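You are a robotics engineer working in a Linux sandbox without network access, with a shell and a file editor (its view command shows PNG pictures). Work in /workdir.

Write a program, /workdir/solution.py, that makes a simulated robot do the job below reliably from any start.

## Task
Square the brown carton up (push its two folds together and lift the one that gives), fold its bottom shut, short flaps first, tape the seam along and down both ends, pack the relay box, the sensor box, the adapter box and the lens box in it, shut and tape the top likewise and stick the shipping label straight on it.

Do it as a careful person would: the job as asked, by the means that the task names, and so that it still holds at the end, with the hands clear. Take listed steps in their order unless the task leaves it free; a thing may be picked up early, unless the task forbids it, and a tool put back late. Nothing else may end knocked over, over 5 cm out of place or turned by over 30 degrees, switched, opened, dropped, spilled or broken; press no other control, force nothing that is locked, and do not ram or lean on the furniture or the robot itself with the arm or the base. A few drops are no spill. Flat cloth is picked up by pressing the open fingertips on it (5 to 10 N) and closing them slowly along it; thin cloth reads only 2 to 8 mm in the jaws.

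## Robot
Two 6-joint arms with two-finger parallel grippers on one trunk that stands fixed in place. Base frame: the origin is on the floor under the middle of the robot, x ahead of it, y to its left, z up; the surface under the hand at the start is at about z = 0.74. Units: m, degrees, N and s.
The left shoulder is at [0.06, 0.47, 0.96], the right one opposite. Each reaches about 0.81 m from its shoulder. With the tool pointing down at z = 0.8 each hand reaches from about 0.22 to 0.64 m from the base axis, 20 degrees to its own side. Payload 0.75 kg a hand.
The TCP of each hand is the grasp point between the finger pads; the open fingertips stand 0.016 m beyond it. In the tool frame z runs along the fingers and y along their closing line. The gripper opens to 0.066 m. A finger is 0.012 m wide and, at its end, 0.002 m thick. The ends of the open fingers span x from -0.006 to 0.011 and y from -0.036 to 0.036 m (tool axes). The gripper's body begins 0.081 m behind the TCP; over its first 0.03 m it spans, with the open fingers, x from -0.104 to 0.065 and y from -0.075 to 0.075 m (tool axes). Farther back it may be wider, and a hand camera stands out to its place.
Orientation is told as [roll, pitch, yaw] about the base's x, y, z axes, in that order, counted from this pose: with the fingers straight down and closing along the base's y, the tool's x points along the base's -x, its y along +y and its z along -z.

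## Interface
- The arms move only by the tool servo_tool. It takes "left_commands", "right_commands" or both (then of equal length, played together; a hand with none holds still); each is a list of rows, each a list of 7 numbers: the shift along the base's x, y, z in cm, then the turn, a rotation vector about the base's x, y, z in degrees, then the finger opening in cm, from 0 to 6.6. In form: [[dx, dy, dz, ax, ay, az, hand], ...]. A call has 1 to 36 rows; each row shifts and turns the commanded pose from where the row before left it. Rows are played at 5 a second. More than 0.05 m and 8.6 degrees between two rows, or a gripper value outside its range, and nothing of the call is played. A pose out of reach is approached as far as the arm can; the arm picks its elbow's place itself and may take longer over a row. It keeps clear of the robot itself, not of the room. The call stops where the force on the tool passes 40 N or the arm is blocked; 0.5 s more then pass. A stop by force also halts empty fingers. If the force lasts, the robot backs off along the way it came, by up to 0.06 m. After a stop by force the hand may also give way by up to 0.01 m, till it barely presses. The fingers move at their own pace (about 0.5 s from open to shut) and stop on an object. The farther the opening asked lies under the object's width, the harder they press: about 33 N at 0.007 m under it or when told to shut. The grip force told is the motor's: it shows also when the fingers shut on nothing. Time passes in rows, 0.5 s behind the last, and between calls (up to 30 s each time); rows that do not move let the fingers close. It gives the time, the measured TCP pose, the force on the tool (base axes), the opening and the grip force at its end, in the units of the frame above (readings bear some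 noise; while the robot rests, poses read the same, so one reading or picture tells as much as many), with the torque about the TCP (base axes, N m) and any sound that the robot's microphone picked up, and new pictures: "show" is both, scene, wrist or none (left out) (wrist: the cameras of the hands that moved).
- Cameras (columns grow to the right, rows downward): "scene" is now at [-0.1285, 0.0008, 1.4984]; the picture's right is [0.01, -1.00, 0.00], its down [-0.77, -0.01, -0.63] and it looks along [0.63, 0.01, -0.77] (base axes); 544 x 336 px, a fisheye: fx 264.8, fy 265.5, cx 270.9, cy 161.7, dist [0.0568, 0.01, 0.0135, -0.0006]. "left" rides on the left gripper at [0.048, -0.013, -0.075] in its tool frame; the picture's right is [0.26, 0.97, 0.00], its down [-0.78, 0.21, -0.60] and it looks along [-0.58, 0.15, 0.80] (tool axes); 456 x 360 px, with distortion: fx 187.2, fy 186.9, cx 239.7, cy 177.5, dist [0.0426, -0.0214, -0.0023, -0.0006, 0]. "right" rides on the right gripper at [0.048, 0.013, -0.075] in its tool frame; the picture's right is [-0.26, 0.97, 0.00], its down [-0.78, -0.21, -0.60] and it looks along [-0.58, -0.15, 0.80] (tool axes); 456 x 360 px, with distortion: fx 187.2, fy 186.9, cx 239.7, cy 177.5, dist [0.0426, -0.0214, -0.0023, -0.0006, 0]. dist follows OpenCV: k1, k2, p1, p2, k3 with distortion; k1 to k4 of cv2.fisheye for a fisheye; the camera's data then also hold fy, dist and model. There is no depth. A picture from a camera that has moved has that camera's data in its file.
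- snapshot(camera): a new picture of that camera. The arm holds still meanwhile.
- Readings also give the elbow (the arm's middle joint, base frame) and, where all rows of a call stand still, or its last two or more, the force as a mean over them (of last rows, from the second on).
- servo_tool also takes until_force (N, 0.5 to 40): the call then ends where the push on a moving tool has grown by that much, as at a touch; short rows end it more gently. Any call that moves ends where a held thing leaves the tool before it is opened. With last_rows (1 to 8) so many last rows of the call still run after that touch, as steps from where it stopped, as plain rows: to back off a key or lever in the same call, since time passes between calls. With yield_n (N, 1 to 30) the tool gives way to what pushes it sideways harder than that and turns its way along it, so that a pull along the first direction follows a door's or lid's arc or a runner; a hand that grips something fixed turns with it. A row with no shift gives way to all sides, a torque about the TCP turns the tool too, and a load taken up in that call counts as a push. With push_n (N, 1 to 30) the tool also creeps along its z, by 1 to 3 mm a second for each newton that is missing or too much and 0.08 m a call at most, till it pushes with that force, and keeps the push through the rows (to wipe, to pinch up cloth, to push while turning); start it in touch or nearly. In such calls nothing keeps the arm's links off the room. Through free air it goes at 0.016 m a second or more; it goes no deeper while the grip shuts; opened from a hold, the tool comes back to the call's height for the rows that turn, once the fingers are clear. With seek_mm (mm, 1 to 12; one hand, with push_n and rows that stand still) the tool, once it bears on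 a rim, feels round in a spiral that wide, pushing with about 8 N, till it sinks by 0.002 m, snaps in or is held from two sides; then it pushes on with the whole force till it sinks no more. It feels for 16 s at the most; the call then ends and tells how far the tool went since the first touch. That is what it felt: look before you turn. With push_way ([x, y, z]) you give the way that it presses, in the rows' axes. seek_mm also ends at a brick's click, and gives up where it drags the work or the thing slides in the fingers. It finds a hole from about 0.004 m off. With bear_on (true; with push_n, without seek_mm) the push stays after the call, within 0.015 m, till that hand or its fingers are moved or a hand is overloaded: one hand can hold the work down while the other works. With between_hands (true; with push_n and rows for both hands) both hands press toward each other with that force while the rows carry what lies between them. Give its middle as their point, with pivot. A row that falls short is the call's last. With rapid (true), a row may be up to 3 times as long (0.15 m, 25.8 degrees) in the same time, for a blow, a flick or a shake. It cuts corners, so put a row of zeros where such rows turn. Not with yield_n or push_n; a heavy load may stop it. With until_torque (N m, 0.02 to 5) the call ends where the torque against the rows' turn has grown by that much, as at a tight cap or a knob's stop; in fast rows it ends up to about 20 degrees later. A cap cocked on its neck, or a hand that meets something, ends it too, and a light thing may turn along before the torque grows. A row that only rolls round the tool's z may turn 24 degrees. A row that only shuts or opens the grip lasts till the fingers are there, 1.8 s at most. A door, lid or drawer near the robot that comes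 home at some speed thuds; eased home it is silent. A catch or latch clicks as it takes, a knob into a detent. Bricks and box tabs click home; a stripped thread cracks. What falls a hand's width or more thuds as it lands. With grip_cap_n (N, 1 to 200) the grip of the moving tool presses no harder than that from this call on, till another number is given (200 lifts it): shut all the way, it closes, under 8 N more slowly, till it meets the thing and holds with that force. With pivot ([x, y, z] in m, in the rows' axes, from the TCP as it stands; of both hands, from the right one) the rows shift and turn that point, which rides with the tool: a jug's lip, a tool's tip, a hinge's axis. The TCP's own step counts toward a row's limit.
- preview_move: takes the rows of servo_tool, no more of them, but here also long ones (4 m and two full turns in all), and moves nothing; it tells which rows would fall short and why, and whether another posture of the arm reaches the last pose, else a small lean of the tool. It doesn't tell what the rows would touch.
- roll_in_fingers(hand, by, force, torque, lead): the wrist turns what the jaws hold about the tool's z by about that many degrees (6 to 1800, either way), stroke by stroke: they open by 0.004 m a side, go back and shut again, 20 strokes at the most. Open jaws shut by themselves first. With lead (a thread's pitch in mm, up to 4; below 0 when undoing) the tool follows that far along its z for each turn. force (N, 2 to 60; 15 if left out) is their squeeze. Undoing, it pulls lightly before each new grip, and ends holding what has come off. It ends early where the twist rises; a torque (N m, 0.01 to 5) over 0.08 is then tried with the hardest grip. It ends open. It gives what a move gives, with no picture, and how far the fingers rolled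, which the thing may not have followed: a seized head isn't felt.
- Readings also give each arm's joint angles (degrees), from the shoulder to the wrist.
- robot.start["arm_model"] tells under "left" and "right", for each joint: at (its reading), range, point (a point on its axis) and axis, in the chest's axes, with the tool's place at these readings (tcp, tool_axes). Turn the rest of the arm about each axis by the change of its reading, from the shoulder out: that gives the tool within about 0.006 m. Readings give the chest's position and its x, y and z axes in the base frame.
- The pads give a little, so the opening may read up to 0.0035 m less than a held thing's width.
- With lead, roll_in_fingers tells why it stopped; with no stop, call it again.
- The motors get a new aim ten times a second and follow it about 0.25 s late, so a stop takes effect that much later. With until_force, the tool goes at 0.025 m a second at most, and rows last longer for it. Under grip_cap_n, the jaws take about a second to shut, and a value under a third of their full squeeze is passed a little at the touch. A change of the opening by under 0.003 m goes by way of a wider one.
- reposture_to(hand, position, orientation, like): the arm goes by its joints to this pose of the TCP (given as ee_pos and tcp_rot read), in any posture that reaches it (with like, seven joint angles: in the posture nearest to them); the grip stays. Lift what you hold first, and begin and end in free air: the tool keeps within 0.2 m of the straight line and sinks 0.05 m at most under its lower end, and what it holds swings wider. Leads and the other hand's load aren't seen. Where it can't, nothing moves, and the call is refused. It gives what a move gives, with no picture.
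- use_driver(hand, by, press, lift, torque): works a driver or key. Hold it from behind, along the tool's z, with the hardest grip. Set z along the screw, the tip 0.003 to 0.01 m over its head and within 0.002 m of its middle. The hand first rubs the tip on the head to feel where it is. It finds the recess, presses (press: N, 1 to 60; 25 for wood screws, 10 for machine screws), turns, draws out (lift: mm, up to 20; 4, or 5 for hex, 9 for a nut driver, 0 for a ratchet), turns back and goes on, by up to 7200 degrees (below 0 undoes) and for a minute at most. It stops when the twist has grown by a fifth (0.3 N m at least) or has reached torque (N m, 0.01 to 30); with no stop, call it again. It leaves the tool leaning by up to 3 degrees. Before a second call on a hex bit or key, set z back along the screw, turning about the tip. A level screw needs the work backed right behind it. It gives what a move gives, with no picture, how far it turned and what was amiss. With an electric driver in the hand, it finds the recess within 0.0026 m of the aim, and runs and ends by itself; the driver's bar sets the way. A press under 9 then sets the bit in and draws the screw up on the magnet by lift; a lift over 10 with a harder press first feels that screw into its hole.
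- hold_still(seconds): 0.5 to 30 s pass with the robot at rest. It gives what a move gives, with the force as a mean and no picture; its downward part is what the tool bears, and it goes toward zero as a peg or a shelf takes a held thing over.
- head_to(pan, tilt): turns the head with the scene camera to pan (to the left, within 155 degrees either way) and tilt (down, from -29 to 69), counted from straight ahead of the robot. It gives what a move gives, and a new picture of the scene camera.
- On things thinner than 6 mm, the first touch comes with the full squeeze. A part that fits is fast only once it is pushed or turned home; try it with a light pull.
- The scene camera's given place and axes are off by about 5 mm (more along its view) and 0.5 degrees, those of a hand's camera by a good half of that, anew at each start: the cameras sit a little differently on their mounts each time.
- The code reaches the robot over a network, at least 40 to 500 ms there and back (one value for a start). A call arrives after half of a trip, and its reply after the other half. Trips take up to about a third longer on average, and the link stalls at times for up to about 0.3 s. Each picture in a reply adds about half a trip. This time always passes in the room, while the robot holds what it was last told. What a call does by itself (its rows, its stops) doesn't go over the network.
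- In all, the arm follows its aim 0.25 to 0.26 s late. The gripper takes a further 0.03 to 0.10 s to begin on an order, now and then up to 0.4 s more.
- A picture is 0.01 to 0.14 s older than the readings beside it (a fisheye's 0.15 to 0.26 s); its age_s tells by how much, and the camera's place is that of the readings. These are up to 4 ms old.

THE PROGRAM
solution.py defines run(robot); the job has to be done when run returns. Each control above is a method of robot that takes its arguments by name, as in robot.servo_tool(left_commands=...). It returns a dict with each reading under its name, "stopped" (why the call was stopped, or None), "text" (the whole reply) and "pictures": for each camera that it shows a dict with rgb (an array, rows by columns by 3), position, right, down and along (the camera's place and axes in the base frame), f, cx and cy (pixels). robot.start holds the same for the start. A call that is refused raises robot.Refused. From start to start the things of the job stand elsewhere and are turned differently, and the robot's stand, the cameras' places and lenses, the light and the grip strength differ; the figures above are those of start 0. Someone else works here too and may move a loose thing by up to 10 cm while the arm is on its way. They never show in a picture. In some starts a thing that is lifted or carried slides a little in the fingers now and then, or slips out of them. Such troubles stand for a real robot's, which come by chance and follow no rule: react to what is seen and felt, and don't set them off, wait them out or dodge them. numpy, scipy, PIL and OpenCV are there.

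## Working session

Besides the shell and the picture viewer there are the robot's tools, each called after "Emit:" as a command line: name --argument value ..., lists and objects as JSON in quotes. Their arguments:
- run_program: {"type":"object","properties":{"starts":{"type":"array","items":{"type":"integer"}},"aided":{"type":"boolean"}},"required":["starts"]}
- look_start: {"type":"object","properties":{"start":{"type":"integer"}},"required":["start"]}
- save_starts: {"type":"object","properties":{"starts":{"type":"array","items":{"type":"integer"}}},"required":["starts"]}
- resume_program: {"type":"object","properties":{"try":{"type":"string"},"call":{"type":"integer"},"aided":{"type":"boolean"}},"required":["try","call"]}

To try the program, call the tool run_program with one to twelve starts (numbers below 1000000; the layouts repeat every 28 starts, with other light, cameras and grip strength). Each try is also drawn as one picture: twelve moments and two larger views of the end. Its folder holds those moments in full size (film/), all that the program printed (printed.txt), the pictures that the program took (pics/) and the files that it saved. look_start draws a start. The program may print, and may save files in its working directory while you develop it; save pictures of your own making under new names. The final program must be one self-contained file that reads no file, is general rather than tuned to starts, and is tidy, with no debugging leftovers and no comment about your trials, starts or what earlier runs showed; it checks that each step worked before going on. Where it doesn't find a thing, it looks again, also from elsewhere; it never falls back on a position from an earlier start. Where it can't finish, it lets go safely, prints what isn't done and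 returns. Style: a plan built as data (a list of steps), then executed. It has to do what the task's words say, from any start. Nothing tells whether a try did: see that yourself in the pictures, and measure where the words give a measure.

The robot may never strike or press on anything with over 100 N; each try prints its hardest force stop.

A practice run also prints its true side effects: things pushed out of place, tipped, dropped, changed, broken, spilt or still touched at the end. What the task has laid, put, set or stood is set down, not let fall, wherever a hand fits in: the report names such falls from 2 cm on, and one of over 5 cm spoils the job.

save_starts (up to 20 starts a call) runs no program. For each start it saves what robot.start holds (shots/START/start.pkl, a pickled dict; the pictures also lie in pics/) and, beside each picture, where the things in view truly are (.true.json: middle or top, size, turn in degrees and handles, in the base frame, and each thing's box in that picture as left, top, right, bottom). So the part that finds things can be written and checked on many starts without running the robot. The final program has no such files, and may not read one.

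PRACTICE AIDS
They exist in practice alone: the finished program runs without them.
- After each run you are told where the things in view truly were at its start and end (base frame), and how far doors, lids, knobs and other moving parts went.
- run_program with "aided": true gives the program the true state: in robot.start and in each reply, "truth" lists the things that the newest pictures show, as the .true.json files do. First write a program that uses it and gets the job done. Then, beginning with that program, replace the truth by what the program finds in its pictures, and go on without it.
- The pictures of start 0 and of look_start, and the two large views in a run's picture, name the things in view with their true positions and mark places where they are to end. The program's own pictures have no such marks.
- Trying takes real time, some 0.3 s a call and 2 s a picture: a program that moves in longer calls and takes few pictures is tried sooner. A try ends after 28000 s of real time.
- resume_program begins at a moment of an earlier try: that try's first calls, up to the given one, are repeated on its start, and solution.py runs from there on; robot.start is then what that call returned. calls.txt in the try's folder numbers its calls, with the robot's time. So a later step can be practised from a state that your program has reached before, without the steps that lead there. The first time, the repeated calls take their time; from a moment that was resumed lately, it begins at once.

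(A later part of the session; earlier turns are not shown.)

```bash
cd /workdir; cat src/a_geometry.py src/b_arms.py
```

```text
"""Squares a flat carton up, closes and tapes its bottom, packs four boxes, seals the top and labels it.

The job is the list PLAN at the end of this file. Each step looks, acts and checks its result.
Poses are 4 x 4 matrices in the base frame; lengths are in m, angles in degrees, forces in N.
"""
import itertools

import cv2
import numpy as np
from scipy.spatial.transform import Rotation

X, Y, Z = np.eye(3)
HANDS = ("left", "right")
SIDE = {"left": 1.0, "right": -1.0}
DOWN = np.diag([-1.0, 1.0, -1.0])
TIP = np.array([0.0025, 0.0, 0.016])
OPEN = 0.066
TABLE = 0.74


class Trouble(Exception):
    """A step did not give what it should."""


def expect(holds, otherwise):
    if not holds:
        raise Trouble(otherwise)


# ---------------------------------------------------------------- geometry

def unit(v):
    v = np.asarray(v, float)
    return v / np.linalg.norm(v, axis=-1, keepdims=True)


def sin(degrees):
    return np.sin(np.radians(degrees))


def cos(degrees):
    return np.cos(np.radians(degrees))


def wrap(degrees, period=360.0):
    return (degrees + period / 2) % period - period / 2


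def from_rotvec(v):
    return Rotation.from_rotvec(np.radians(v)).as_matrix()


def rot(axis, degrees):
    return from_rotvec(unit(axis) * degrees)


def rotvec(R):
    return np.degrees(Rotation.from_matrix(R).as_rotvec())


def axes(z, x=None, y=None):
    """The rotation with this z whose x, or y, lies nearest to the one given."""
    z = unit(z)
    if x is None:
        x = np.cross(y, z)
    x = unit(x - np.dot(x, z) * z)
    return np.column_stack([x, np.cross(z, x), z])


def pose(p=(0, 0, 0), R=np.eye(3)):
    T = np.eye(4)
    T[:3, :3], T[:3, 3] = R, p
    return T


def level(x, y, yaw, z=TABLE):
    return pose([x, y, z], rot(Z, yaw))


def yaw_of(T):
    return np.degrees(np.arctan2(T[1, 0], T[0, 0]))


def inv(T):
    return np.linalg.inv(T)


def at(T, points):
    return np.asarray(points, float) @ T[:3, :3].T + T[:3, 3]


def shifted(T, by):
    return pose(T[:3, 3] + by, T[:3, :3])


def turned(T, point, axis, degrees):
    R = rot(axis, degrees)
    return pose(point + R @ (T[:3, 3] - point), R @ T[:3, :3])


def between(A, B, s):
    R = from_rotvec(s * rotvec(B[:3, :3] @ A[:3, :3].T)) @ A[:3, :3]
    return pose(A[:3, 3] + s * (B[:3, 3] - A[:3, 3]), R)


def apart(A, B):
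    """How far two poses are from each other: a length and an angle."""
    return np.linalg.norm(B[:3, 3] - A[:3, 3]), np.linalg.norm(rotvec(B[:3, :3] @ A[:3, :3].T))


def near(A, B, length, angle):
    far, turn = apart(A, B)
    return far < length and turn < angle


class Prism:
    """A convex body: a polygon, given counter-clockwise, drawn out along the z of its pose."""

    def __init__(self, polygon, low, high, T=np.eye(4), colour=None):
        polygon, self.colour = np.asarray(polygon, float), colour
        rings = [at(T, np.c_[polygon, np.full(len(polygon), z)]) for z in (low, high)]
        self.corners = np.vstack(rings)
        self.edges = [(a, b) for ring in rings for a, b in zip(ring, np.roll(ring, -1, 0))] + list(zip(*rings))
        sides = unit(np.cross(np.roll(rings[0], -1, 0) - rings[0], T[:3, 2]))
        self.normals = np.vstack([sides, -T[:3, 2], T[:3, 2]])
        self.offsets = np.sum(self.normals * np.vstack([rings[0], rings[0][0], rings[1][0]]), 1)

    def distance(self, points):
        return (points @ self.normals.T - self.offsets).max(-1)

    def depth(self, eye, points):
        """Where the rays from the eye through the points enter the body: 1 at the point, infinite for a miss."""
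        rate = (points - eye) @ self.normals.T
        rate[np.abs(rate) < 1e-12] = 1e-12
        reach = (self.offsets - self.normals @ eye) / rate
        enter, leave = np.where(rate < 0, reach, 0).max(-1), np.where(rate > 0, reach, np.inf).min(-1)
        return np.where(enter < leave, enter, np.inf)


def block(x, y, z, T=np.eye(4), colour=None):
    """A cuboid that spans these three ranges."""
    (x0, x1), (y0, y1) = sorted(x), sorted(y)
    return Prism([(x0, y0), (x1, y0), (x1, y1), (x0, y1)], min(z), max(z), T, colour)


def disc(centre, radius, z, colour=None):
    angles = np.arange(0, 360, 15)
    return Prism(np.c_[cos(angles), sin(angles)] * radius * 1.006 + centre, min(z), max(z), colour=colour)


def both(half):
    return -half, half


# ---------------------------------------------------------------- the arms

class Arm:
    """Kinematics of one soft arm. All poses are those of the point between the fingertips."""

    JOINTS = [0, 1, 3, 4, 5, 6]
    PLAY = np.array([0.15, 0.15, 0.55, 0.2, 0.25, 0.18])
    PLAY_PER_LEVER = np.array([0, 2.2, 0, 0, 0, 0])
    SAG_PER_LEVER = np.array([0, 2.7, 1.5, 0, 0, 0])
    GIVE = np.array([0.4, 0.3, 0.2, 0.8, 0.5, 1.0])
    WRIST = np.array([0, 0, -0.216])
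    BALLS = np.array([[0, 0, -0.05, 0.025], [0, -0.045, -0.125, 0.035], [0, 0.045, -0.125, 0.035],
                      [-0.075, 0, -0.145, 0.038], [0.046, 0, -0.091, 0.024], [0, 0, -0.17, 0.045]])

    def __init__(self, name, start):
        model, chest = start["arm_model"][name], np.array(start["chest position"])
        self.name = name
        self.zero = np.array(model["at"])[self.JOINTS]
        self.range = np.array(model["range"])[self.JOINTS]
        self.points = np.array(model["point"])[self.JOINTS] + chest
        self.axes = unit(np.array(model["axis"])[self.JOINTS])
        self.shoulder = self.points[1]
        R = Rotation.from_matrix(np.array(model["tool_axes"]).T).as_matrix()
        self.tool = pose(np.array(model["tcp"]) + chest + R @ TIP, R)
        self.offset = np.zeros(6)
        self.carry()
        self.read(start)
        self.grip = min(OPEN, self.gap)
        self.restart()
        self.command = self.fk(self.lead(self.q))

    def carry(self, thing=None, balls=(), weight=0.0, middle=(0, 0, 0), contact=(0, 0, 0)):
        """Notes what the hand holds: its bulk, its weight, and the point with which it presses."""
        self.holds, self.load, self.weight = thing, np.reshape(balls, (-1, 4)), weight
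        self.middle, self.contact = np.array(middle, float), np.array(contact, float)

    def read(self, reply):
        name = self.name
        R = Rotation.from_euler("xyz", reply[name + "_tcp_rot"], degrees=True).as_matrix() @ DOWN
        self.reading = pose(np.array(reply[name + "_ee_pos"]) + R @ TIP, R)
        self.q = self.ik(self.reading, np.array(reply[name + "_joint angles"])[self.JOINTS], 2)[0] + self.offset
        self.now = self.fk(self.q)
        self.gap = reply[name + "_finger_gap"]

    def restart(self):
        """Goes on from where the hand is, as the robot does after a stop."""
        self.command, self.goal, self.aim = self.reading.copy(), self.now.copy(), self.q.copy()
        self.slip, self.push = np.zeros(6), np.zeros(3)

    def chain(self, q):
        turns = from_rotvec(self.axes * (q - self.zero)[:, None])
        T, ways, points = np.eye(4), [], []
        for R, way, point in zip(turns, self.axes, self.points):
            ways.append(T[:3, :3] @ way)
            points.append(at(T, point))
            T = T @ pose(point - R @ point, R)
        return T @ self.tool, np.array(ways), np.array(points)

    def fk(self, q):
        return self.chain(q)[0]

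    def ik(self, T, q, rounds=40, free_wrist=False):
        """Joint angles for a pose, from q on, and by how much they miss it."""
        limits = self.range + [1, -1]
        if free_wrist:
            limits[3:] = -720, 720
        for _ in range(rounds):
            now, ways, points = self.chain(q)
            miss = np.r_[T[:3, 3] - now[:3, 3], 0.2 * np.radians(rotvec(T[:3, :3] @ now[:3, :3].T))]
            if np.linalg.norm(miss) < 5e-5:
                break
            J = np.vstack([np.cross(ways, now[:3, 3] - points).T, 0.2 * ways.T])
            step = np.degrees(J.T @ np.linalg.solve(J @ J.T + 5e-5 * np.eye(6), miss))
            q = np.clip(q + step * min(1.0, 20 / np.abs(step).max()), *limits.T)
        return q, np.linalg.norm(miss)

    def posture(self, T, bend=1):
        """The same without a first guess, with the wrist bent to the given side."""
        q = self.ik(T, np.array([35, 20, 100, 0, 60, 0.0]), 80, free_wrist=True)[0]
        if wrap(q[4]) * bend < 0:
            q = q * [1, 1, 1, 1, -1, 1] + [0, 0, 0, 180, 0, 180]
        return self.ik(T, np.clip(wrap(q), *(self.range + [1, -1]).T))

    def stretch(self, T):
        return np.linalg.norm(at(T, self.WRIST) - self.shoulder)

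    def balls(self, q):
        """Balls that cover the forearm, the hand and its load: rows of x, y, z and radius."""
        T, _, points = self.chain(q)
        tips = [[0, side * self.grip / 2, -0.01, 0.01] for side in (-1, 1)]
        hand = np.vstack([tips, self.BALLS, self.load])
        forearm = np.linspace(points[2], points[4], 6)
        return np.vstack([np.c_[at(T, hand[:, :3]), hand[:, 3]], np.c_[forearm, np.full(6, 0.04)]])

    def levers(self, q):
        """Each joint's lever for the weight of the hand."""
        T, ways, points = self.chain(q)
        return np.cross(ways, at(T, [0, 0, -0.126]) - points)[:, 2]

    def lead(self, q):
        """The angles to ask for so that sag, load and friction leave the joints at q."""
        lever = self.levers(q)
        play = self.PLAY + self.PLAY_PER_LEVER * np.abs(lever)
        T, ways, points = self.chain(q)
        give = self.GIVE * (np.cross(ways, at(T, self.contact) - points) @ self.push
                            + np.cross(ways, at(T, self.middle) - points)[:, 2] * self.weight)
        return q - self.offset + self.SAG_PER_LEVER * lever + self.slip * play + give

    def command_for(self, q):
        self.slip, self.aim = np.clip(self.slip + (q - self.aim) / 0.06, -1, 1), q
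        return self.fk(self.lead(q)) @ pose(-TIP)

    def row(self, q=None):
        """The next row for servo_tool, which takes the joints to q."""
        old = self.command @ pose(-TIP)
        new = old if q is None else self.command_for(q)
        far, angle = apart(old, new)
        new = between(old, new, min(1.0, 0.049 / max(far, 1e-9), 8.5 / max(angle, 1e-9)))
        self.command = new @ pose(TIP)
        shift, turn = new[:3, 3] - old[:3, 3], rotvec(new[:3, :3] @ old[:3, :3].T)
        return [float(v) for v in (*(100 * shift), *turn, min(6.6, 100 * self.grip))]


def leg(step=0.03, rows=1, **aims):
    """A straight piece of a move.

    For either hand it may give the pose to end at (left), the opening (left_grip) and
    the force to put on what the hand touches (left_push). A hand not named holds still.
    """
    return dict(aims, step=step, rows=rows)


class Rig:
    """The robot: straight moves, moves through free air, pictures and sounds."""

    ROWS_PER_CALL = 36
    MARGIN = 0.025

    def __init__(self, robot):
        self.robot, self.readings = robot, dict(robot.start)
        self.arms = {hand: Arm(hand, self.readings) for hand in HANDS}
        self.left, self.right = self.arms["left"], self.arms["right"]
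        self.mounts = {camera: np.eye(4) for camera in ("scene", *HANDS)}
        self.whites, self.things, self.sounds = {}, [], ""

    def take(self, reply):
        self.readings.update(reply)
        self.sounds += " ".join(line for line in reply["text"].split("\n") if line.startswith("heard"))
        for arm in self.arms.values():
            arm.read(self.readings)
        return reply

    def heard(self, word):
        return word in self.sounds

    def wait(self, seconds):
        self.take(self.robot.hold_still(seconds=seconds))

    def look(self, camera):
        """A new picture, with the place at which its camera truly is."""
        view = View(self.take(self.robot.snapshot(camera=camera))["pictures"][camera])
        if camera in HANDS:
            view.T = self.arms[camera].now @ inv(self.arms[camera].reading) @ view.T
        view.T = view.T @ self.mounts[camera]
        if camera not in self.whites:
            self.whites[camera] = view.table_colour()
        view.balance(self.whites[camera])
        return view

    def play(self, rows):
        self.sounds = ""
        for first in range(0, max(map(len, rows.values())), self.ROWS_PER_CALL):
            commands = {hand + "_commands": part[first:first + self.ROWS_PER_CALL] for hand, part in rows.items()}
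            stopped = self.take(self.robot.servo_tool(**commands))["stopped"]
            if stopped:
                for hand in rows:
                    self.arms[hand].restart()
                raise Trouble(f"a move was stopped ({stopped})")

    def go(self, *legs):
        """Moves the hands along straight legs."""
        rows = {hand: [] for hand in HANDS if any(key.startswith(hand) for part in legs for key in part)}
        for part in legs:
            count = part["rows"]
            for hand in rows:
                far, angle = apart(self.arms[hand].goal, part.get(hand, self.arms[hand].goal))
                count = max(count, int(np.ceil(max(far / part["step"], angle / 5.5) - 1e-6)))
            for hand in rows:
                arm = self.arms[hand]
                arm.grip = part.get(hand + "_grip", arm.grip)
                if hand not in part and hand + "_push" not in part:
                    rows[hand] += [arm.row()] * count
                    continue
                start, end = arm.goal, part.get(hand, arm.goal)
                pushes = np.linspace(arm.push, part.get(hand + "_push", np.zeros(3)), count + 1)
                for k in range(1, count + 1):
                    arm.push = pushes[k]
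                    q, miss = arm.ik(between(start, end, k / count), arm.aim)
                    if miss > .002 or np.abs(q - arm.aim).max() > 25: note("IK", hand, round(miss, 4), q.round(), once=1)  #D
                    rows[hand].append(arm.row(q))
                arm.goal = end
        self.play(rows)

    def clearance(self, hand, q, other=None):
        """How far an arm at q is from the table, the things on it and the other arm."""
        partner = self.right if hand == "left" else self.left
        balls, others = self.arms[hand].balls(q), partner.balls(partner.aim if other is None else other)
        points = balls[:, :3]
        gaps = [points[:, 2] - TABLE, (np.linalg.norm(points[:, None] - others[:, :3], axis=2) - others[:, 3]).min(1)]
        gaps += [thing.distance(points) for thing in self.things if thing is not self.arms[hand].holds]
        return (np.min(gaps, 0) - balls[:, 3]).min()

    def route(self, hand, q):
        """A way by the joints to q, arched as far as it takes to keep clear."""
        start, shares, best = self.arms[hand].aim, np.linspace(0, 1, 17), None
        ends = [self.clearance(hand, end) - 0.003 for end in (start, q)]
        wanted = np.minimum(self.MARGIN, np.minimum(ends[0] + 0.1 * shares, ends[1] + 0.1 * shares[::-1]))
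        for lift, swing in itertools.product((0, 8, 16, 26, 36), (0, -15, -30)):
            way = start + np.outer(shares, q - start) + np.outer(sin(180 * shares), [swing, -lift, 0, 0, 0, 0])
            room = min(self.clearance(hand, point) - least for point, least in zip(way, wanted))
            if best is None or room > best[0]:
                best = room, way
            if room >= 0:
                break
        if best[0] < 0 or lift or swing: note("route", hand, lift, swing, round(best[0], 3), np.round(ends, 3))  #D
        return best[1]

    def travel(self, hand, T, bend=1, grip=None):
        """Takes a hand through free air to a pose."""
        arm = self.arms[hand]
        q, miss = arm.posture(T, bend)
        if miss > .002: note("IK travel", hand, round(miss, 4), q.round())  #D
        expect(miss < 0.02, f"the {hand} hand cannot reach where it has to go")
        arm.grip, arm.push = arm.grip if grip is None else grip, np.zeros(3)
        way = self.route(hand, q)
        spans = [apart(arm.fk(a), arm.fk(b)) + (np.abs(b - a).max(),) for a, b in zip(way, way[1:])]
        times = np.r_[0, np.cumsum(np.max(np.array(spans) / [0.038, 7.0, 10.0], 1) + 1e-6)]
        moments = np.linspace(0, times[-1], int(times[-1]) + 2)[1:]
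        arm.goal = arm.fk(q)
        self.play({hand: [arm.row(np.array([np.interp(t, times, joint) for joint in way.T])) for t in moments]})
        if not near(arm.now, arm.goal, 0.008, 3) or np.abs(arm.q - q).max() > 30:
            note("resync", hand, np.round(apart(arm.now, arm.goal), 3), arm.q.round(), q.round())  #D
            self.reposture(hand, q)

    def reposture(self, hand, q):
        """Has the robot itself take an arm to q, which also brings its command and ours together again."""
        arm = self.arms[hand]
        T = arm.command_for(q)
        angles = Rotation.from_matrix(T[:3, :3] @ DOWN).as_euler("xyz", degrees=True)
        try:
            self.take(self.robot.reposture_to(hand=hand, position=T[:3, 3].tolist(), orientation=angles.tolist(),
                                              like=np.insert(q, 2, 0).tolist()))
        except self.robot.Refused as refusal:
            raise Trouble(f"the {hand} arm cannot get into its posture") from refusal
        arm.command, arm.goal = T @ pose(TIP), arm.fk(q)

    def lift(self, by, *hands):
        self.go(leg(**{hand: shifted(self.arms[hand].goal, Z * by) for hand in hands}))

    def park(self, *hands):
        """Takes hands to the side, where they hide nothing from the scene camera."""
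        for hand in hands:
            side = SIDE[hand]
            self.travel(hand, pose([0.30, 0.34 * side - 0.04, 1.04], rot(X, -25 * side) @ rot(Z, -45 * side) @ DOWN))
```

```bash
cd /workdir; cat src/f_carton.py
```

```text
# ---------------------------------------------------------------- squaring and turning the carton

def fingertips(T, hand, y, z, lean):
    """The pose in which a hand, leaning outward, has the inner edge of its fingertips at a point beside T."""
    out = Y * SIDE[hand]
    return T @ pose([0, y, z], axes(-Z * cos(lean) - out * sin(lean), x=out)) @ pose([0.0085, 0, 0])


def hover_over_flat(job, T, y):
    for hand in HANDS:
        job.travel(hand, fingertips(T, hand, y * SIDE[hand], 0.075, 20), grip=0.035)


def room_for_squaring(job):
    """The place near the robot where the flat carton, and the fingers at its folds, are clear of other things."""
    outline = [(x, y * HALF_FLAT, 0.005, 0.008) for x in np.linspace(-0.125, 0.125, 9) for y in (-1, 1)]
    outline += [(0.125, y, 0.005, 0.008) for y in np.linspace(-HALF_FLAT, HALF_FLAT, 13)]
    fingers = [(x, y * (HALF_FLAT + 0.02), 0.025, 0.02) for x in (-0.02, 0.02) for y in (-1, 1)]
    balls, others = np.array(outline + fingers), [thing for thing in job.things if thing is not job.carton]

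    def cost(place):
        x, y, yaw = place
        gaps = np.min([thing.distance(at(level(*place), balls[:, :3])) for thing in others], 0) - balls[:, 3]
        return 8 * max(0, -gaps.min()) + abs(x - 0.385) + 0.5 * abs(y + 0.05) + 0.002 * abs(yaw)

    places = itertools.product(np.arange(0.345, 0.42, 0.01), np.arange(-0.16, 0.0, 0.006), range(-12, 13, 4))
    return level(*min(places, key=cost))


def slide_flat(job):
    """Slides the flat carton under the fingertips of both hands to where there is room at its folds."""
    def touch(T, height, force=0, **more):
        poses = {hand: fingertips(T, hand, 0.11 * SIDE[hand], height, 20) for hand in HANDS}
        return leg(**poses, left_push=-force * Z, right_push=-force * Z, **more)

    goal = room_for_squaring(job)
    for _ in range(3):
        if near(job.carton.T, goal, 0.008, 3):
            return
        start = job.approach(job.carton, lambda T: hover_over_flat(job, T, 0.11))
        job.go(touch(start, 0.025), touch(start, 0.013, 4, rows=3),
               *[touch(between(start, goal, s), 0.013, 4, step=0.01) for s in (0.25, 0.5, 0.75, 1)],
               touch(goal, 0.013, rows=2), touch(goal, 0.075))
        job.find(job.carton)
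    expect(near(job.carton.T, goal, 0.02, 8), "the flat carton does not slide")


def square_up(job):
    """Pushes the two folds together, lifts the right one, and swings the walls past upright so that they stay."""
    carton = job.carton
    slide_flat(job)
    T = job.approach(carton, lambda T: hover_over_flat(job, T, HALF_FLAT + 0.01))

    def squeeze(left, right, lift=0.0, **more):
        return leg(left=fingertips(T, "left", HALF_FLAT - left, 0.002, 20),
                   right=fingertips(T, "right", right - HALF_FLAT, 0.008 + lift, 20), **more)

    def fold(angle, radius, slid=0.08, lean=10):
        return fingertips(T, "right", HALF_FLAT - LENGTH - slid - radius * cos(angle), CARD + radius * sin(angle), lean)

    def swing(angle, radius, slid, preload, left_lean, right_lean):
        return leg(0.008, left=fingertips(T, "left", HALF_FLAT - preload - slid, 0.002, left_lean),
                   right=fold(angle, radius, slid, right_lean))

    job.go(squeeze(-0.01, -0.01, step=0.015), squeeze(-0.004, -0.004, rows=2), squeeze(0.014, 0.014, step=0.004),
           squeeze(0.014, 0.018, 0.012, step=0.004), squeeze(0.013, 0.02, 0.025, step=0.004),
           swing(18, 0.142, 0, 0.009, 20, 20), swing(28, 0.144, 0, 0.006, 20, 20))
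    view = job.look("scene")
    flat, opened = (locate(view, flat_carton(opening), T, 0.02, 6).count for opening in (2, 25))
    note("flat/opened", flat, opened, truth("c left wall", "now"))  #D
    expect(opened > flat, "the fold did not give")
    job.go(swing(40, 0.147, 0.02, 0.004, 25, 20), swing(50, 0.148, 0.04, 0.004, 30, 18),
           swing(60, 0.149, 0.06, 0.004, 35, 15), swing(70, 0.149, 0.08, 0.004, 40, 12),
           swing(80, 0.148, 0.08, 0.004, 45, 10), swing(83, 0.14, 0.08, 0.004, 45, 10))
    left = job.left.goal
    job.go(leg(left=shifted(left, T[:3, :3] @ [0, 0.06, 0.06])), leg(left=shifted(left, T[:3, :3] @ [0, 0.13, 0.2])))
    job.go(*[leg(0.008, right=fold(angle, 0.142)) for angle in (90, 100, 110, 120, 130, 134)])
    job.wait(10)
    job.go(*[leg(0.015, right=fold(angle, 0.146)) for angle in (130, 120, 110, 100, 90)], leg(right=fold(90, 0.2)))
    carton.T = T @ pose([0, -0.005, 0])
    carton.become(ON_SIDE, STRAIGHT, STRAIGHT)
    job.find(carton)


def turn_over(job, angle, goal, hold, closing, tilts, lifts):
    """Squeezes the carton between both hands at its short walls, turns it away from the robot and sets it down.

    The hands hold at a point of its tube's axis, their fingers closing along the given line.
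    They tilt against the turn, so that the wrists can follow.
    """
    carton = job.carton
    corners = np.vstack([body.corners for body in carton_shape(np.eye(4), carton.lower, carton.upper)])

    def hands(start, s, lift, gap):
        T = between(start, goal, s) @ pose(R=rot(Y, angle * s) @ carton.stance[:3, :3])
        T[2, 3] += TABLE + lift - at(T, corners)[:, 2].min()
        tilt, aims = np.interp(s, [0, 1], tilts), {}
        for hand, side in SIDE.items():
            R = axes(rot(closing, tilt * side) @ (-side * Y), y=closing * side)
            edge = 0.006 * R[:, 0] * np.sign(R[1, 0] * side) * min(1, abs(tilt) / 5)
            aims[hand] = T @ pose(hold + side * (HALF_LENGTH + max(gap, -0.001)) * Y + edge, R)
            aims[hand + "_push"] = -side * T[:3, 1] * (8 if gap < 0 else 0)
        return aims

    def hover(T):
        for hand, grip in (("left", 0.045), ("right", 0)):
            job.travel(hand, shifted(hands(T, 0, 0, 0.03)[hand], 0.08 * Z), grip=grip)

    T = job.approach(carton, hover)
    job.go(leg(**hands(T, 0, 0, 0.025)), leg(0.01, **hands(T, 0, 0, 0.003)), leg(rows=4, **hands(T, 0, 0, -1)))
    shares = np.linspace(0, 1, angle // 10 + 1)
    job.go(*[leg(0.015 if s == 0 else 0.03, **hands(T, s, np.interp(s, [0, 0.5, 1], lifts), -1)) for s in shares])
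    job.go(leg(0.015, **hands(T, 1, 0.008, -1)), leg(0.005, **hands(T, 1, -0.001, -1)),
           leg(rows=3, **hands(T, 1, -0.001, 0.004)), leg(**hands(T, 1, 0.01, 0.035)), leg(**hands(T, 1, 0.12, 0.05)))
    carton.T = goal


def stand_bottom_up(job):
    turn_over(job, 90, level(0.36, -0.05, 10), -0.015 * Z, Z, (30, 0), (0.015, 0.015, 0.015))
    job.carton.become(ON_FLAPS, STRAIGHT, STRAIGHT)
    job.find(job.carton)


def turn_upright(job):
    turn_over(job, 180, level(0.36, -0.02, 6), -0.028 * Z, X, (42, -42), (0.03, 0.08, 0.03))
    job.carton.become(UPRIGHT, SHUT, STRAIGHT)
    job.find(job.carton)


# ---------------------------------------------------------------- the flaps

def on_flap(hinge, angle, radius, off):
    """A point off the outside of a flap that has turned inward by an angle about a hinge, given from the middle."""
    out = unit(hinge * np.array([1, 1, 0]))
    return hinge + radius * (Z * cos(angle) - out * sin(angle)) + off * (out * cos(angle) + Z * sin(angle))


def reached(job, within, *hands):
    return all(near(job.arms[hand].now, job.arms[hand].goal, within, 8) for hand in hands)


def spread_long_flaps(job):
    """Bends both long flaps outward, so that they leave room for a hand."""
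    def hands(angle, off, up=0.0):
        return {hand: job.carton.hinges @ pose(on_flap(-side * WIDTH / 2 * X, angle, 0.052, off) + up * Z,
                                               axes([0, -0.55 * side, -0.83], x=-side * Y))
                for hand, side in SIDE.items()}

    def hover(_):
        for hand in HANDS:
            job.travel(hand, hands(0, -0.025, 0.08)[hand], grip=0)

    job.approach(job.carton, hover)
    job.go(leg(**hands(0, -0.025)), leg(0.008, **hands(0, -0.0055)),
           *[leg(**hands(angle, -0.0055)) for angle in np.linspace(0, -75, 9)[1:]])
    expect(reached(job, 0.025, *HANDS), "the long flaps do not bend outward")
    job.go(leg(**hands(-50, -0.0055)), leg(**hands(-25, -0.015)), leg(**hands(-20, -0.03)), leg(**hands(-20, -0.03, 0.08)))
    job.carton.flaps(-26, 0)
    job.park(*HANDS)
    job.find(job.carton)


def fold_short_flaps(job, beyond):
    """Bends both short flaps in, well past level, and holds them so that they stay nearly shut."""
    def hands(angle, off=0.0055, up=0.0):
        lean = np.interp(angle, [0, 90, beyond], [25, 15, 3])
        return {hand: job.carton.hinges @ pose(on_flap(side * LENGTH / 2 * Y - CARD * Z, angle, 0.036, off) + up * Z,
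                                               rot(X, -side * lean) @ DOWN) for hand, side in SIDE.items()}

    def hover(_):
        for hand in HANDS:
            job.travel(hand, hands(0, 0.035, 0.06)[hand], grip=0)

    job.approach(job.carton, hover)
    job.go(leg(**hands(0, 0.03)), leg(0.01, **hands(0, 0.008)), *[leg(**hands(a)) for a in range(10, 91, 10)],
           *[leg(**hands(angle, 0.004)) for angle in np.linspace(90, beyond, 7)[1:]])
    expect(reached(job, 0.02, *HANDS), "the short flaps do not bend in")
    job.wait(6)
    job.go(*[leg(**hands(angle)) for angle in (beyond - 20, 105, 90)], leg(**hands(90, 0.11)))
    job.carton.flaps(job.carton.upper[0], 76)


def steady(job, y=0.085):
    """The left hand sets one finger on each long flap and holds them, and the carton, down."""
    T = job.carton.top @ pose([0, y, 0], rot(X, -42) @ rot(Z, -90) @ DOWN)
    job.go(leg(left=shifted(T, 0.05 * Z), left_grip=OPEN), leg(left=shifted(T, 0.01 * Z)),
           leg(rows=3, left=shifted(T, 0.004 * Z), left_push=-8 * Z))
    job.left.carry(job.carton)


def fold_long_flaps(job):
    """Shuts the long flaps over the short ones; the left hand ends holding them down.

    The right hand keeps the short flaps down while the left pinches the far flap and rolls it in.
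    Then the right pushes the near flap shut, which takes the far one along.
    """
    carton, rest = job.carton, job.carton.upper[0]

    def pinch(angle, y=0.087):
        return carton.hinges @ pose([WIDTH / 2, y, 0], rot(Y, -angle)) @ pose([CARD / 2, 0, 0.052], axes(-Y, x=Z))

    def holder(z, x=-0.008):
        return carton.hinges @ pose([x, 0, z], DOWN)

    def pusher(angle, off=None, up=0.0, tilt=None):
        tilt = np.interp(angle, [-30, 0, 50, 90], [6, 27, 35, 28]) if tilt is None else tilt
        point = on_flap(-WIDTH / 2 * X, angle, 0.06 - 0.013 * angle / 90, off or 0.008 - 0.003 * angle / 90)
        return carton.hinges @ pose(point + [0, 0.035, up], rot(Y, -tilt)) @ pose(0.031 * X, rot(X, 35) @ rot(Z, 90) @ DOWN)

    def hover(_):
        job.travel("left", shifted(pinch(rest, 0.17), 0.01 * Z), grip=0.05)
        job.travel("right", holder(0.11), grip=OPEN)

    job.approach(carton, hover)
    job.go(leg(left=pinch(rest, 0.15), right=holder(0.1)), leg(left=pinch(rest), right=holder(0.03)),
           leg(0.01, right=holder(-0.018)), leg(rows=4, left_grip=0))
    expect(0.001 < job.left.gap < 0.008, "the far flap is not between the fingers")
    job.go(*[leg(rows=2 if a == rest else 1, left=pinch(a), left_push=-4 * Z) for a in np.linspace(rest, 66, 11)])
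    job.go(leg(0.01, right=holder(0)), leg(right=holder(0.05, -0.018)), leg(right=holder(0.1, -0.018), right_grip=0.06),
           leg(right=pusher(rest, 0.02, 0.05)), leg(right=pusher(rest, 0.02)), leg(0.01, right=pusher(rest)),
           *[leg(right=pusher(angle)) for angle in np.linspace(rest, 90, 12)[1:]])
    job.go(leg(rows=2, left_grip=0.012), leg(0.015, left=pinch(66, 0.14)), leg(right=pusher(90, tilt=0), right_push=-6 * Z))
    expect(reached(job, 0.018, "right"), "the long flaps do not shut")
    job.go(leg(left=shifted(job.left.goal, 0.04 * Z), left_grip=OPEN))
    steady(job)
    job.go(leg(right=shifted(job.right.goal, 0.08 * Z - 0.06 * Y)))
    carton.flaps(*SHUT)
    job.park("right")
    job.find(carton)
```

```bash
cd /workdir; cat src/c_vision.py src/d_things.py
```

```text
# ---------------------------------------------------------------- pictures

# Hue, its half width, and the least saturation and brightness, once the table reads white.
COLOURS = {"card": (35, 14, 0.2, 0.1), "roll": (33, 14, 0.36, 0.1), "tape": (33, 14, 0.58, 0.1),
           "yellow": (49, 10, 0.3, 0.12), "green": (130, 35, 0.2, 0.1), "red": (2, 14, 0.3, 0.12),
           "blue": (228, 25, 0.25, 0.1)}


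def ramp(values, middle, half_width):
    return np.clip(0.5 + (values - middle) / (2 * half_width), 0, 1).astype(np.float32)


def sample(image, pixels):
    if not pixels.size:
        return np.zeros(pixels.shape[:-1] + image.shape[2:])
    flat = np.clip(pixels, -1e3, 1e4).astype(np.float32).reshape(-1, pixels.shape[-2], 2)
    parts = [cv2.remap(image, flat[k:k + 30000], None, cv2.INTER_LINEAR) for k in range(0, len(flat), 30000)]
    return np.concatenate(parts).reshape(pixels.shape[:-1] + image.shape[2:])


class View:
    """A picture with its camera. T is the camera's pose: right, down, along, place."""

    def __init__(self, picture):
        self.rgb = np.asarray(picture["rgb"], np.float32)
        self.fisheye = picture["model"] == "fisheye"
        self.dist = np.array(picture["dist"], float)
        self.focal, self.centre = np.array([picture["f"], picture["fy"]]), np.array([picture["cx"], picture["cy"]])
        self.T = pose(picture["position"], axes(picture["along"], x=np.array(picture["right"])))
        self.hue = self.saturation = self.value = None
        self.maps = {}

    def project(self, points, T=None):
        x, y, z = np.moveaxis(at(inv(self.T if T is None else T), points), -1, 0)
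        d = self.dist
        if self.fisheye:
            r = np.hypot(x, y) + 1e-12
            t = np.arctan2(r, z)
            k = t * (1 + d[0] * t ** 2 + d[1] * t ** 4 + d[2] * t ** 6 + d[3] * t ** 8) / r
            u, v = x * k, y * k
        else:
            z = np.maximum(z, np.hypot(x, y) / 2 + 1e-9)
            x, y = x / z, y / z
            r2 = x * x + y * y
            k = 1 + d[0] * np.minimum(r2, 2.5) + d[1] * np.minimum(r2, 2.5) ** 2 + d[4] * np.minimum(r2, 2.5) ** 3
            u = x * k + 2 * d[2] * x * y + d[3] * (r2 + 2 * x * x)
            v = y * k + 2 * d[3] * x * y + d[2] * (r2 + 2 * y * y)
        return np.stack([u, v], -1) * self.focal + self.centre

    def table_colour(self):
        """The colour of the bare table in this picture, and so the camera's white."""
        spots = np.stack(np.meshgrid(np.arange(0.28, 0.7, 0.005), np.arange(-0.42, 0.25, 0.005), TABLE), -1)
        colours = sample(self.rgb, self.project(spots.reshape(-1, 3)))
        top = colours.max(1)
        grey = colours[(colours.min(1) > 0.72 * top) & (top > 90)]
        expect(len(grey) > 50, "the table is not in view")
        unclipped = grey[grey.max(1) < 250]
        tint = np.median(unit(unclipped if len(unclipped) > 50 else grey), 0)
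        return tint / tint.max() * np.percentile(grey.max(1), 75)

    def balance(self, white):
        even = (self.rgb / white).astype(np.float32)
        self.hue, self.saturation, self.value = cv2.split(cv2.cvtColor(even, cv2.COLOR_RGB2HSV))

    def map(self, colour):
        """How much each pixel has this colour, from 0 to 1."""
        if colour not in self.maps:
            grey = 1 - ramp(self.saturation, 0.2, 0.06)
            if colour == "light":
                share = grey * (0.6 + 0.4 * ramp(self.value, 0.36, 0.08)) * ramp(self.value, 0.14, 0.04)
            elif colour == "white":
                share = grey * ramp(self.value, 0.75, 0.1)
            elif colour == "bright":
                share = np.maximum(ramp(self.value, 0.36, 0.08), ramp(self.saturation * self.value, 0.08, 0.03))
            elif colour == "dark":
                share = 1 - ramp(self.value, 0.6, 0.1)
                share *= 1 - ramp(self.saturation * self.value, 0.1, 0.03)
            else:
                hue, width, saturation, value = COLOURS[colour]
                share = ((1 - ramp(np.abs(wrap(self.hue - hue)), width, 4))
                         * ramp(self.saturation, saturation, 0.06) * ramp(self.value, value, 0.04))
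            self.maps[colour] = cv2.GaussianBlur(share, (0, 0), 0.6)
        return self.maps[colour]

    def share(self, colour, points):
        """The part of these points at which the picture shows the colour."""
        return float(sample(self.map(colour), self.project(np.reshape(points, (-1, 3)))).mean())


class Rim:
    """Points on the outline that a shape, a list of prisms, shows to a camera.

    The outline is that against a background of the colour named behind. With none named,
    it is the outline of each coloured part against whatever else.
    """

    def __init__(self, shape, T, view, spacing=3.0, behind="light"):
        eye = at(inv(T), view.T[:3, 3])
        self.view, self.behind = view, behind
        points, ways, colours = [], [], []
        for body in shape:
            for a, b in body.edges if body.colour else ():
                pixel = np.linalg.norm(a - eye) / view.focal[0]
                count = int(np.linalg.norm(b - a) / pixel / spacing + 0.7)
                points += [a + (b - a) * (k + 0.5) / count for k in range(count)]
                ways += [b - a] * count
                colours += [body.colour] * count
        points, ways, colours = np.array(points), unit(ways), np.array(colours)
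        across = unit(np.cross(ways, points - eye)) * np.linalg.norm(points - eye, axis=1)[:, None] / view.focal[0]

        def covered(*offsets):
            depths = np.array([[body.depth(eye, points + o * across) for body in shape] for o in offsets]).min(0)
            alike = np.array([(colours == body.colour) | bool(behind) for body in shape])
            return np.any((depths < 0.97) | (alike & np.isfinite(depths)), 0)

        left, right = covered(-2, -0.05), covered(2, 0.05)
        keep = left != right
        self.points, self.colours = points[keep], colours[keep]
        self.ways = (ways * np.where(right, -1, 1)[:, None])[keep]

    def pixels(self, T, camera=None):
        """Where the points are in the picture, and the way out of the shape there."""
        spots = self.view.project(self.points @ np.swapaxes(T[..., :3, :3], -1, -2) + T[..., None, :3, 3], camera)
        ahead = (self.points + 0.001 * self.ways) @ np.swapaxes(T[..., :3, :3], -1, -2) + T[..., None, :3, 3]
        along = self.view.project(ahead, camera) - spots + 1e-9
        return spots, unit(along[..., ::-1] * [1, -1])

    def own_colour(self, pixels):
        """How much the picture has each point's colour at its pixels; the points run along the last axis but one."""
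        shares = [sample(self.view.map(colour), pixels) * (self.colours == colour) for colour in set(self.colours)]
        return sum(shares, np.zeros(pixels.shape[:-1]))

    def background(self, pixels):
        return sample(self.view.map(self.behind), pixels) if self.behind else 1 - self.own_colour(pixels)

    def shown(self, T):
        """Which points have no black thing, such as an arm, on or beside them."""
        spots, out = self.pixels(T)
        return sample(self.view.map("bright"), spots + np.array([-2, 2])[:, None, None] * out).min(0) > 0.5

    def score(self, poses, gap):
        """For each pose, the part of the outline that has the shape inside it and the background outside."""
        spots, out = self.pixels(poses)
        inner, outer = spots - gap * out, spots + gap * out
        inside, outside = self.own_colour(inner), self.background(outer)
        return np.mean(inside * outside - 0.3 * self.own_colour(outer), -1)

    def edges(self, T, reach, camera=None):
        """Finds the edge of the shape within reach pixels of each point: which points, where, and its normal."""
        spots, out = self.pixels(T, camera)
        offsets = np.arange(-reach - 2, reach + 2.1, 0.5)
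        line = spots + offsets[:, None, None] * out
        inside, outside = self.own_colour(line), self.background(line)
        rgb = sample(self.view.rgb, line)
        slope = np.linalg.norm(rgb[5:-3] - rgb[3:-5], axis=-1)
        fitting = np.maximum(inside[:-8], inside[2:-6]) * np.maximum(outside[8:], outside[6:-2])
        offsets = offsets[4:-4, None]
        best, each = np.argmax(fitting * slope / (1 + (offsets / reach) ** 2), 0), np.arange(len(spots))
        weights = np.maximum(slope - 0.5 * slope[best, each], 0) * (np.abs(offsets - offsets[best, 0]) < 1.3) + 1e-9
        found = fitting[best, each] > 0.35
        place = spots + out * (np.sum(weights * offsets, 0) / weights.sum(0))[:, None]
        return found, place[found], out[found]

    def misses(self, edges, T, camera=None):
        found, place, out = edges
        return np.sum((place - self.view.project(at(T, self.points[found]), camera)) * out, 1)


def improve(misses, x, spread, scale):
    """Robust Gauss-Newton steps on misses in pixels; spread is how far each unknown is expected to lie from 0."""
    spread, free = np.array(spread, float), np.flatnonzero(spread)
    now = misses(x)
    J = np.column_stack([(misses(x + 0.01 * spread * (np.arange(len(x)) == k)) - now) / 0.01 for k in free])
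    step, scaled = np.zeros(len(free)), x[free] / spread[free]
    for _ in range(5):
        weights = 0.5 / (1 + ((now + J @ step) / scale) ** 2) / max(1.0, scale) ** 2
        step = -np.linalg.solve(J.T @ (J * weights[:, None]) + np.eye(len(free)), J.T @ (weights * now) + scaled)
    x = x.copy()
    x[free] += step * spread[free]
    return x


def nudge(x):
    """The pose given by a shift and a rotation vector; two more numbers, if given, skew y along x and along z."""
    T = pose(x[:3], from_rotvec(x[3:6]))
    if len(x) > 6:
        T[:3, 0] += T[:3, 1] * np.radians(x[6])
        T[:3, 2] += T[:3, 1] * np.radians(x[7])
    return T


def on_table(shift=0.02, turn=10.0, skew=0.0, lean=0.0):
    """The freedom of a thing that rests on the table, as a spread for fit."""
    return [shift, shift, 0, 0, 0, turn, skew, lean]


class Fit:
    """The pose T near a guess at which a shape's outline lies on the edges in the pictures.

    Its quality is the part of the outline, as far as nothing dark hides it, that does so.
    """

    def __init__(self, views, shape, guess, spread, reach=4, behind="light", pivot=np.zeros(3)):
        def moved(x):
            return guess @ pose(pivot) @ nudge(x) @ pose(-pivot)

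        x, spread = np.zeros(9), [*spread, 0.3]
        for reach in [reach * 0.6 ** k for k in range(8) if reach * 0.6 ** k > 3] + [3, 2.5, 2]:
            self.rims = [Rim(shape, moved(x), view, 2.0, behind) for view in views]
            self.edges = [rim.edges(moved(x), reach) for rim in self.rims]
            x = improve(lambda v: self.misses(moved(v)) - v[8], x, spread, max(0.5, reach / 3))
        self.T, self.skew, self.lean = moved(x[:6]), x[6], x[7]
        self.count = int(np.sum(np.abs(self.misses(moved(x)) - x[8]) < 0.9))
        shown = sum(np.sum(found | rim.shown(moved(x))) for rim, (found, _, _) in zip(self.rims, self.edges))
        self.quality = self.count / max(shown, 0.4 * sum(len(rim.points) for rim in self.rims), 1)
        self.x, self.full = x, moved(x)  #D

    def misses(self, T):
        return np.concatenate([rim.misses(edges, T) for rim, edges in zip(self.rims, self.edges)])


def search(view, shape, centre, shift, turn, behind="light"):
    """The few poses on a grid about a level pose at which a shape suits the picture best."""
    pixel = np.linalg.norm(centre[:3, 3] - view.T[:3, 3]) / view.focal[0]
    size = max(np.linalg.norm(body.corners[:, :2], axis=1).max() for body in shape)
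    step = max(2 * pixel, min(shift / 12, size / 6))
    steps = np.arange(-round(shift / step), round(shift / step) + 1) * step
    shifts = np.stack(np.meshgrid(steps, steps, 0.0), -1).reshape(-1, 3)
    count, found = round(np.radians(turn) * size / step), []
    for angle in np.arange(-count, count + 1) * np.degrees(step / size):
        T = centre @ pose(R=rot(Z, angle))
        poses = np.repeat(T[None], len(shifts), 0)
        poses[:, :3, 3] += shifts
        scores = Rim(shape, T, view, size / pixel / 6, behind).score(poses, 0.7 * step / pixel)
        found += [(scores[k], poses[k]) for k in np.argsort(-scores)[:2]]
    return [T for _, T in sorted(found, key=lambda entry: -entry[0])[:4]], 1.5 * step / pixel + 1


def locate(view, shape, centre, shift, turn, spread=on_table(), behind="light"):
    """Searches for a shape and fits it."""
    guesses, reach = search(view, shape, centre, shift, turn, behind)
    return max((Fit([view], shape, T, spread, reach, behind) for T in guesses), key=lambda fit: fit.quality)


# ---------------------------------------------------------------- the things

CARD = 0.0035
LENGTH, WIDTH = 0.21, 0.15
WALL, FLAP = 0.101, 0.0755
HALF_LENGTH, HALF_WIDTH = LENGTH / 2 + CARD, WIDTH / 2 + CARD
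HALF_FLAT = (LENGTH + WIDTH) / 2
LABEL, FEEDER = 0.114, 0.075

# Length, width, height and colour.
BOXES = {"relay": (0.1, 0.056, 0.03, "green"), "sensor": (0.095, 0.05, 0.032, "yellow"),
         "adapter": (0.075, 0.054, 0.034, "blue"), "lens": (0.06, 0.048, 0.045, "red")}


def flat_carton(opening=2.0):
    """The carton folded flat, or opened by some degrees, with y from its right fold to its left one."""
    slant, left, parts = rot(X, -opening), np.array([0, HALF_FLAT, CARD]), []
    panels = ((pose(left), LENGTH, -CARD), (pose(left - LENGTH * Y, slant), WIDTH, -CARD),
              (pose(left, slant), WIDTH, CARD), (pose(left - WIDTH * slant[:, 1]), LENGTH, CARD))
    for T, size, thick in panels:
        half = WALL / 2 - CARD * (size == WIDTH)
        parts += [block(both(half), (-size, 0), (0, thick), T, "card"),
                  block(both(half + FLAP), (CARD - size, -CARD), (0, thick), T, "card")]
    return parts


def carton_shape(T, lower, upper):
    """The squared carton with its middle at T, its tube along T's z and its seams along T's y.

    The flaps at its lower and upper end are given as (long, short): 0 is straight out, 90 is shut.
    """
    parts = []
    for turn in (0, 90, 180, 270):
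        short = turn in (90, 270)
        out, along = (LENGTH / 2, WIDTH / 2) if short else (WIDTH / 2, LENGTH / 2)
        half = WALL / 2 - CARD * short
        face = T @ pose(R=rot(Z, turn)) @ pose([out + CARD / 2, 0, 0])
        parts.append(block(both(CARD / 2), both(along + CARD / 2), both(half), face, "card"))
        for end, angles in ((pose(R=rot(X, 180)), lower), (pose(), upper)):
            hinge = face @ end @ pose([0, 0, half], rot(Y, -angles[short]))
            parts.append(block(both(CARD / 2), both(along - CARD), (0, FLAP), hinge, "card"))
    return parts


# The carton in its stages, each about the point of the table under its middle, with y along the seams.
STRAIGHT, SHUT = (0, 0), (90, 90)
ON_SIDE = pose([0, 0, HALF_WIDTH], rot(Y, 90))
ON_FLAPS = pose([0, 0, WALL / 2 + FLAP])
UPRIGHT = pose([0, 0, WALL / 2 + CARD / 2])


def box_shape(name):
    length, width, height, colour = BOXES[name]
    return [block(both(length / 2), both(width / 2), (0, height), colour=colour)]


def gun_shape():
    """The tape gun about the middle of its roller, with x from the handle to the nose and y toward the roll."""
    return [block((-0.2925, -0.165), (0.0225, 0.0435), both(0.015), colour="red"),
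            disc((-0.1055, 0.06), 0.0535, (-0.027, 0.0245), colour="roll"),
            disc((-0.1055, 0.06), 0.0365, (0.025, 0.026), colour="red"),
            Prism([(-0.06, 0.012), (0.0, -0.012), (0.012, 0.0), (-0.008, 0.028), (-0.05, 0.05)], -0.029, 0.027)]


def label_shape():
    """The label, with x from the end that overhangs its feeder to the other."""
    return [block(both(LABEL / 2), both(0.038), (-0.0003, 0), colour="white")]


class Thing:
    """Something on the table: its shape, its pose T when last seen, and how it is looked for."""

    def __init__(self, name, shape, T, quality, turn, behind="light", bulk=()):
        self.name, self.shape, self.T, self.bulk = name, shape, T, list(bulk)
        self.quality, self.turn, self.behind, self.spread = quality, turn, behind, on_table()

    def distance(self, points):
        points = at(inv(self.T), points)
        return np.min([body.distance(points) for body in self.shape + self.bulk], 0)


class Carton(Thing):
    """The carton, whose shape changes from step to step. Its pose is level and on the table."""

    def __init__(self):
        super().__init__("carton", flat_carton(), level(0.4, -0.05, 0), 0.55, 45)
        self.stance = self.lower = self.upper = None

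    def become(self, stance, lower, upper):
        self.stance, self.lower, self.upper = stance, lower, upper
        self.shape, self.quality = carton_shape(stance, lower, upper), 0.62
        self.spread = on_table(lean=5) if stance is ON_SIDE else on_table(skew=2)

    def flaps(self, long, short):
        self.become(self.stance, self.lower, (long, short))

    @property
    def hinges(self):
        """The frame in the middle of the upper end, level with the long flaps' hinges."""
        return self.T @ self.stance @ pose([0, 0, WALL / 2])

    @property
    def top(self):
        """The same on the surface of the shut flaps."""
        return self.hinges @ pose([0, 0, CARD / 2])
```

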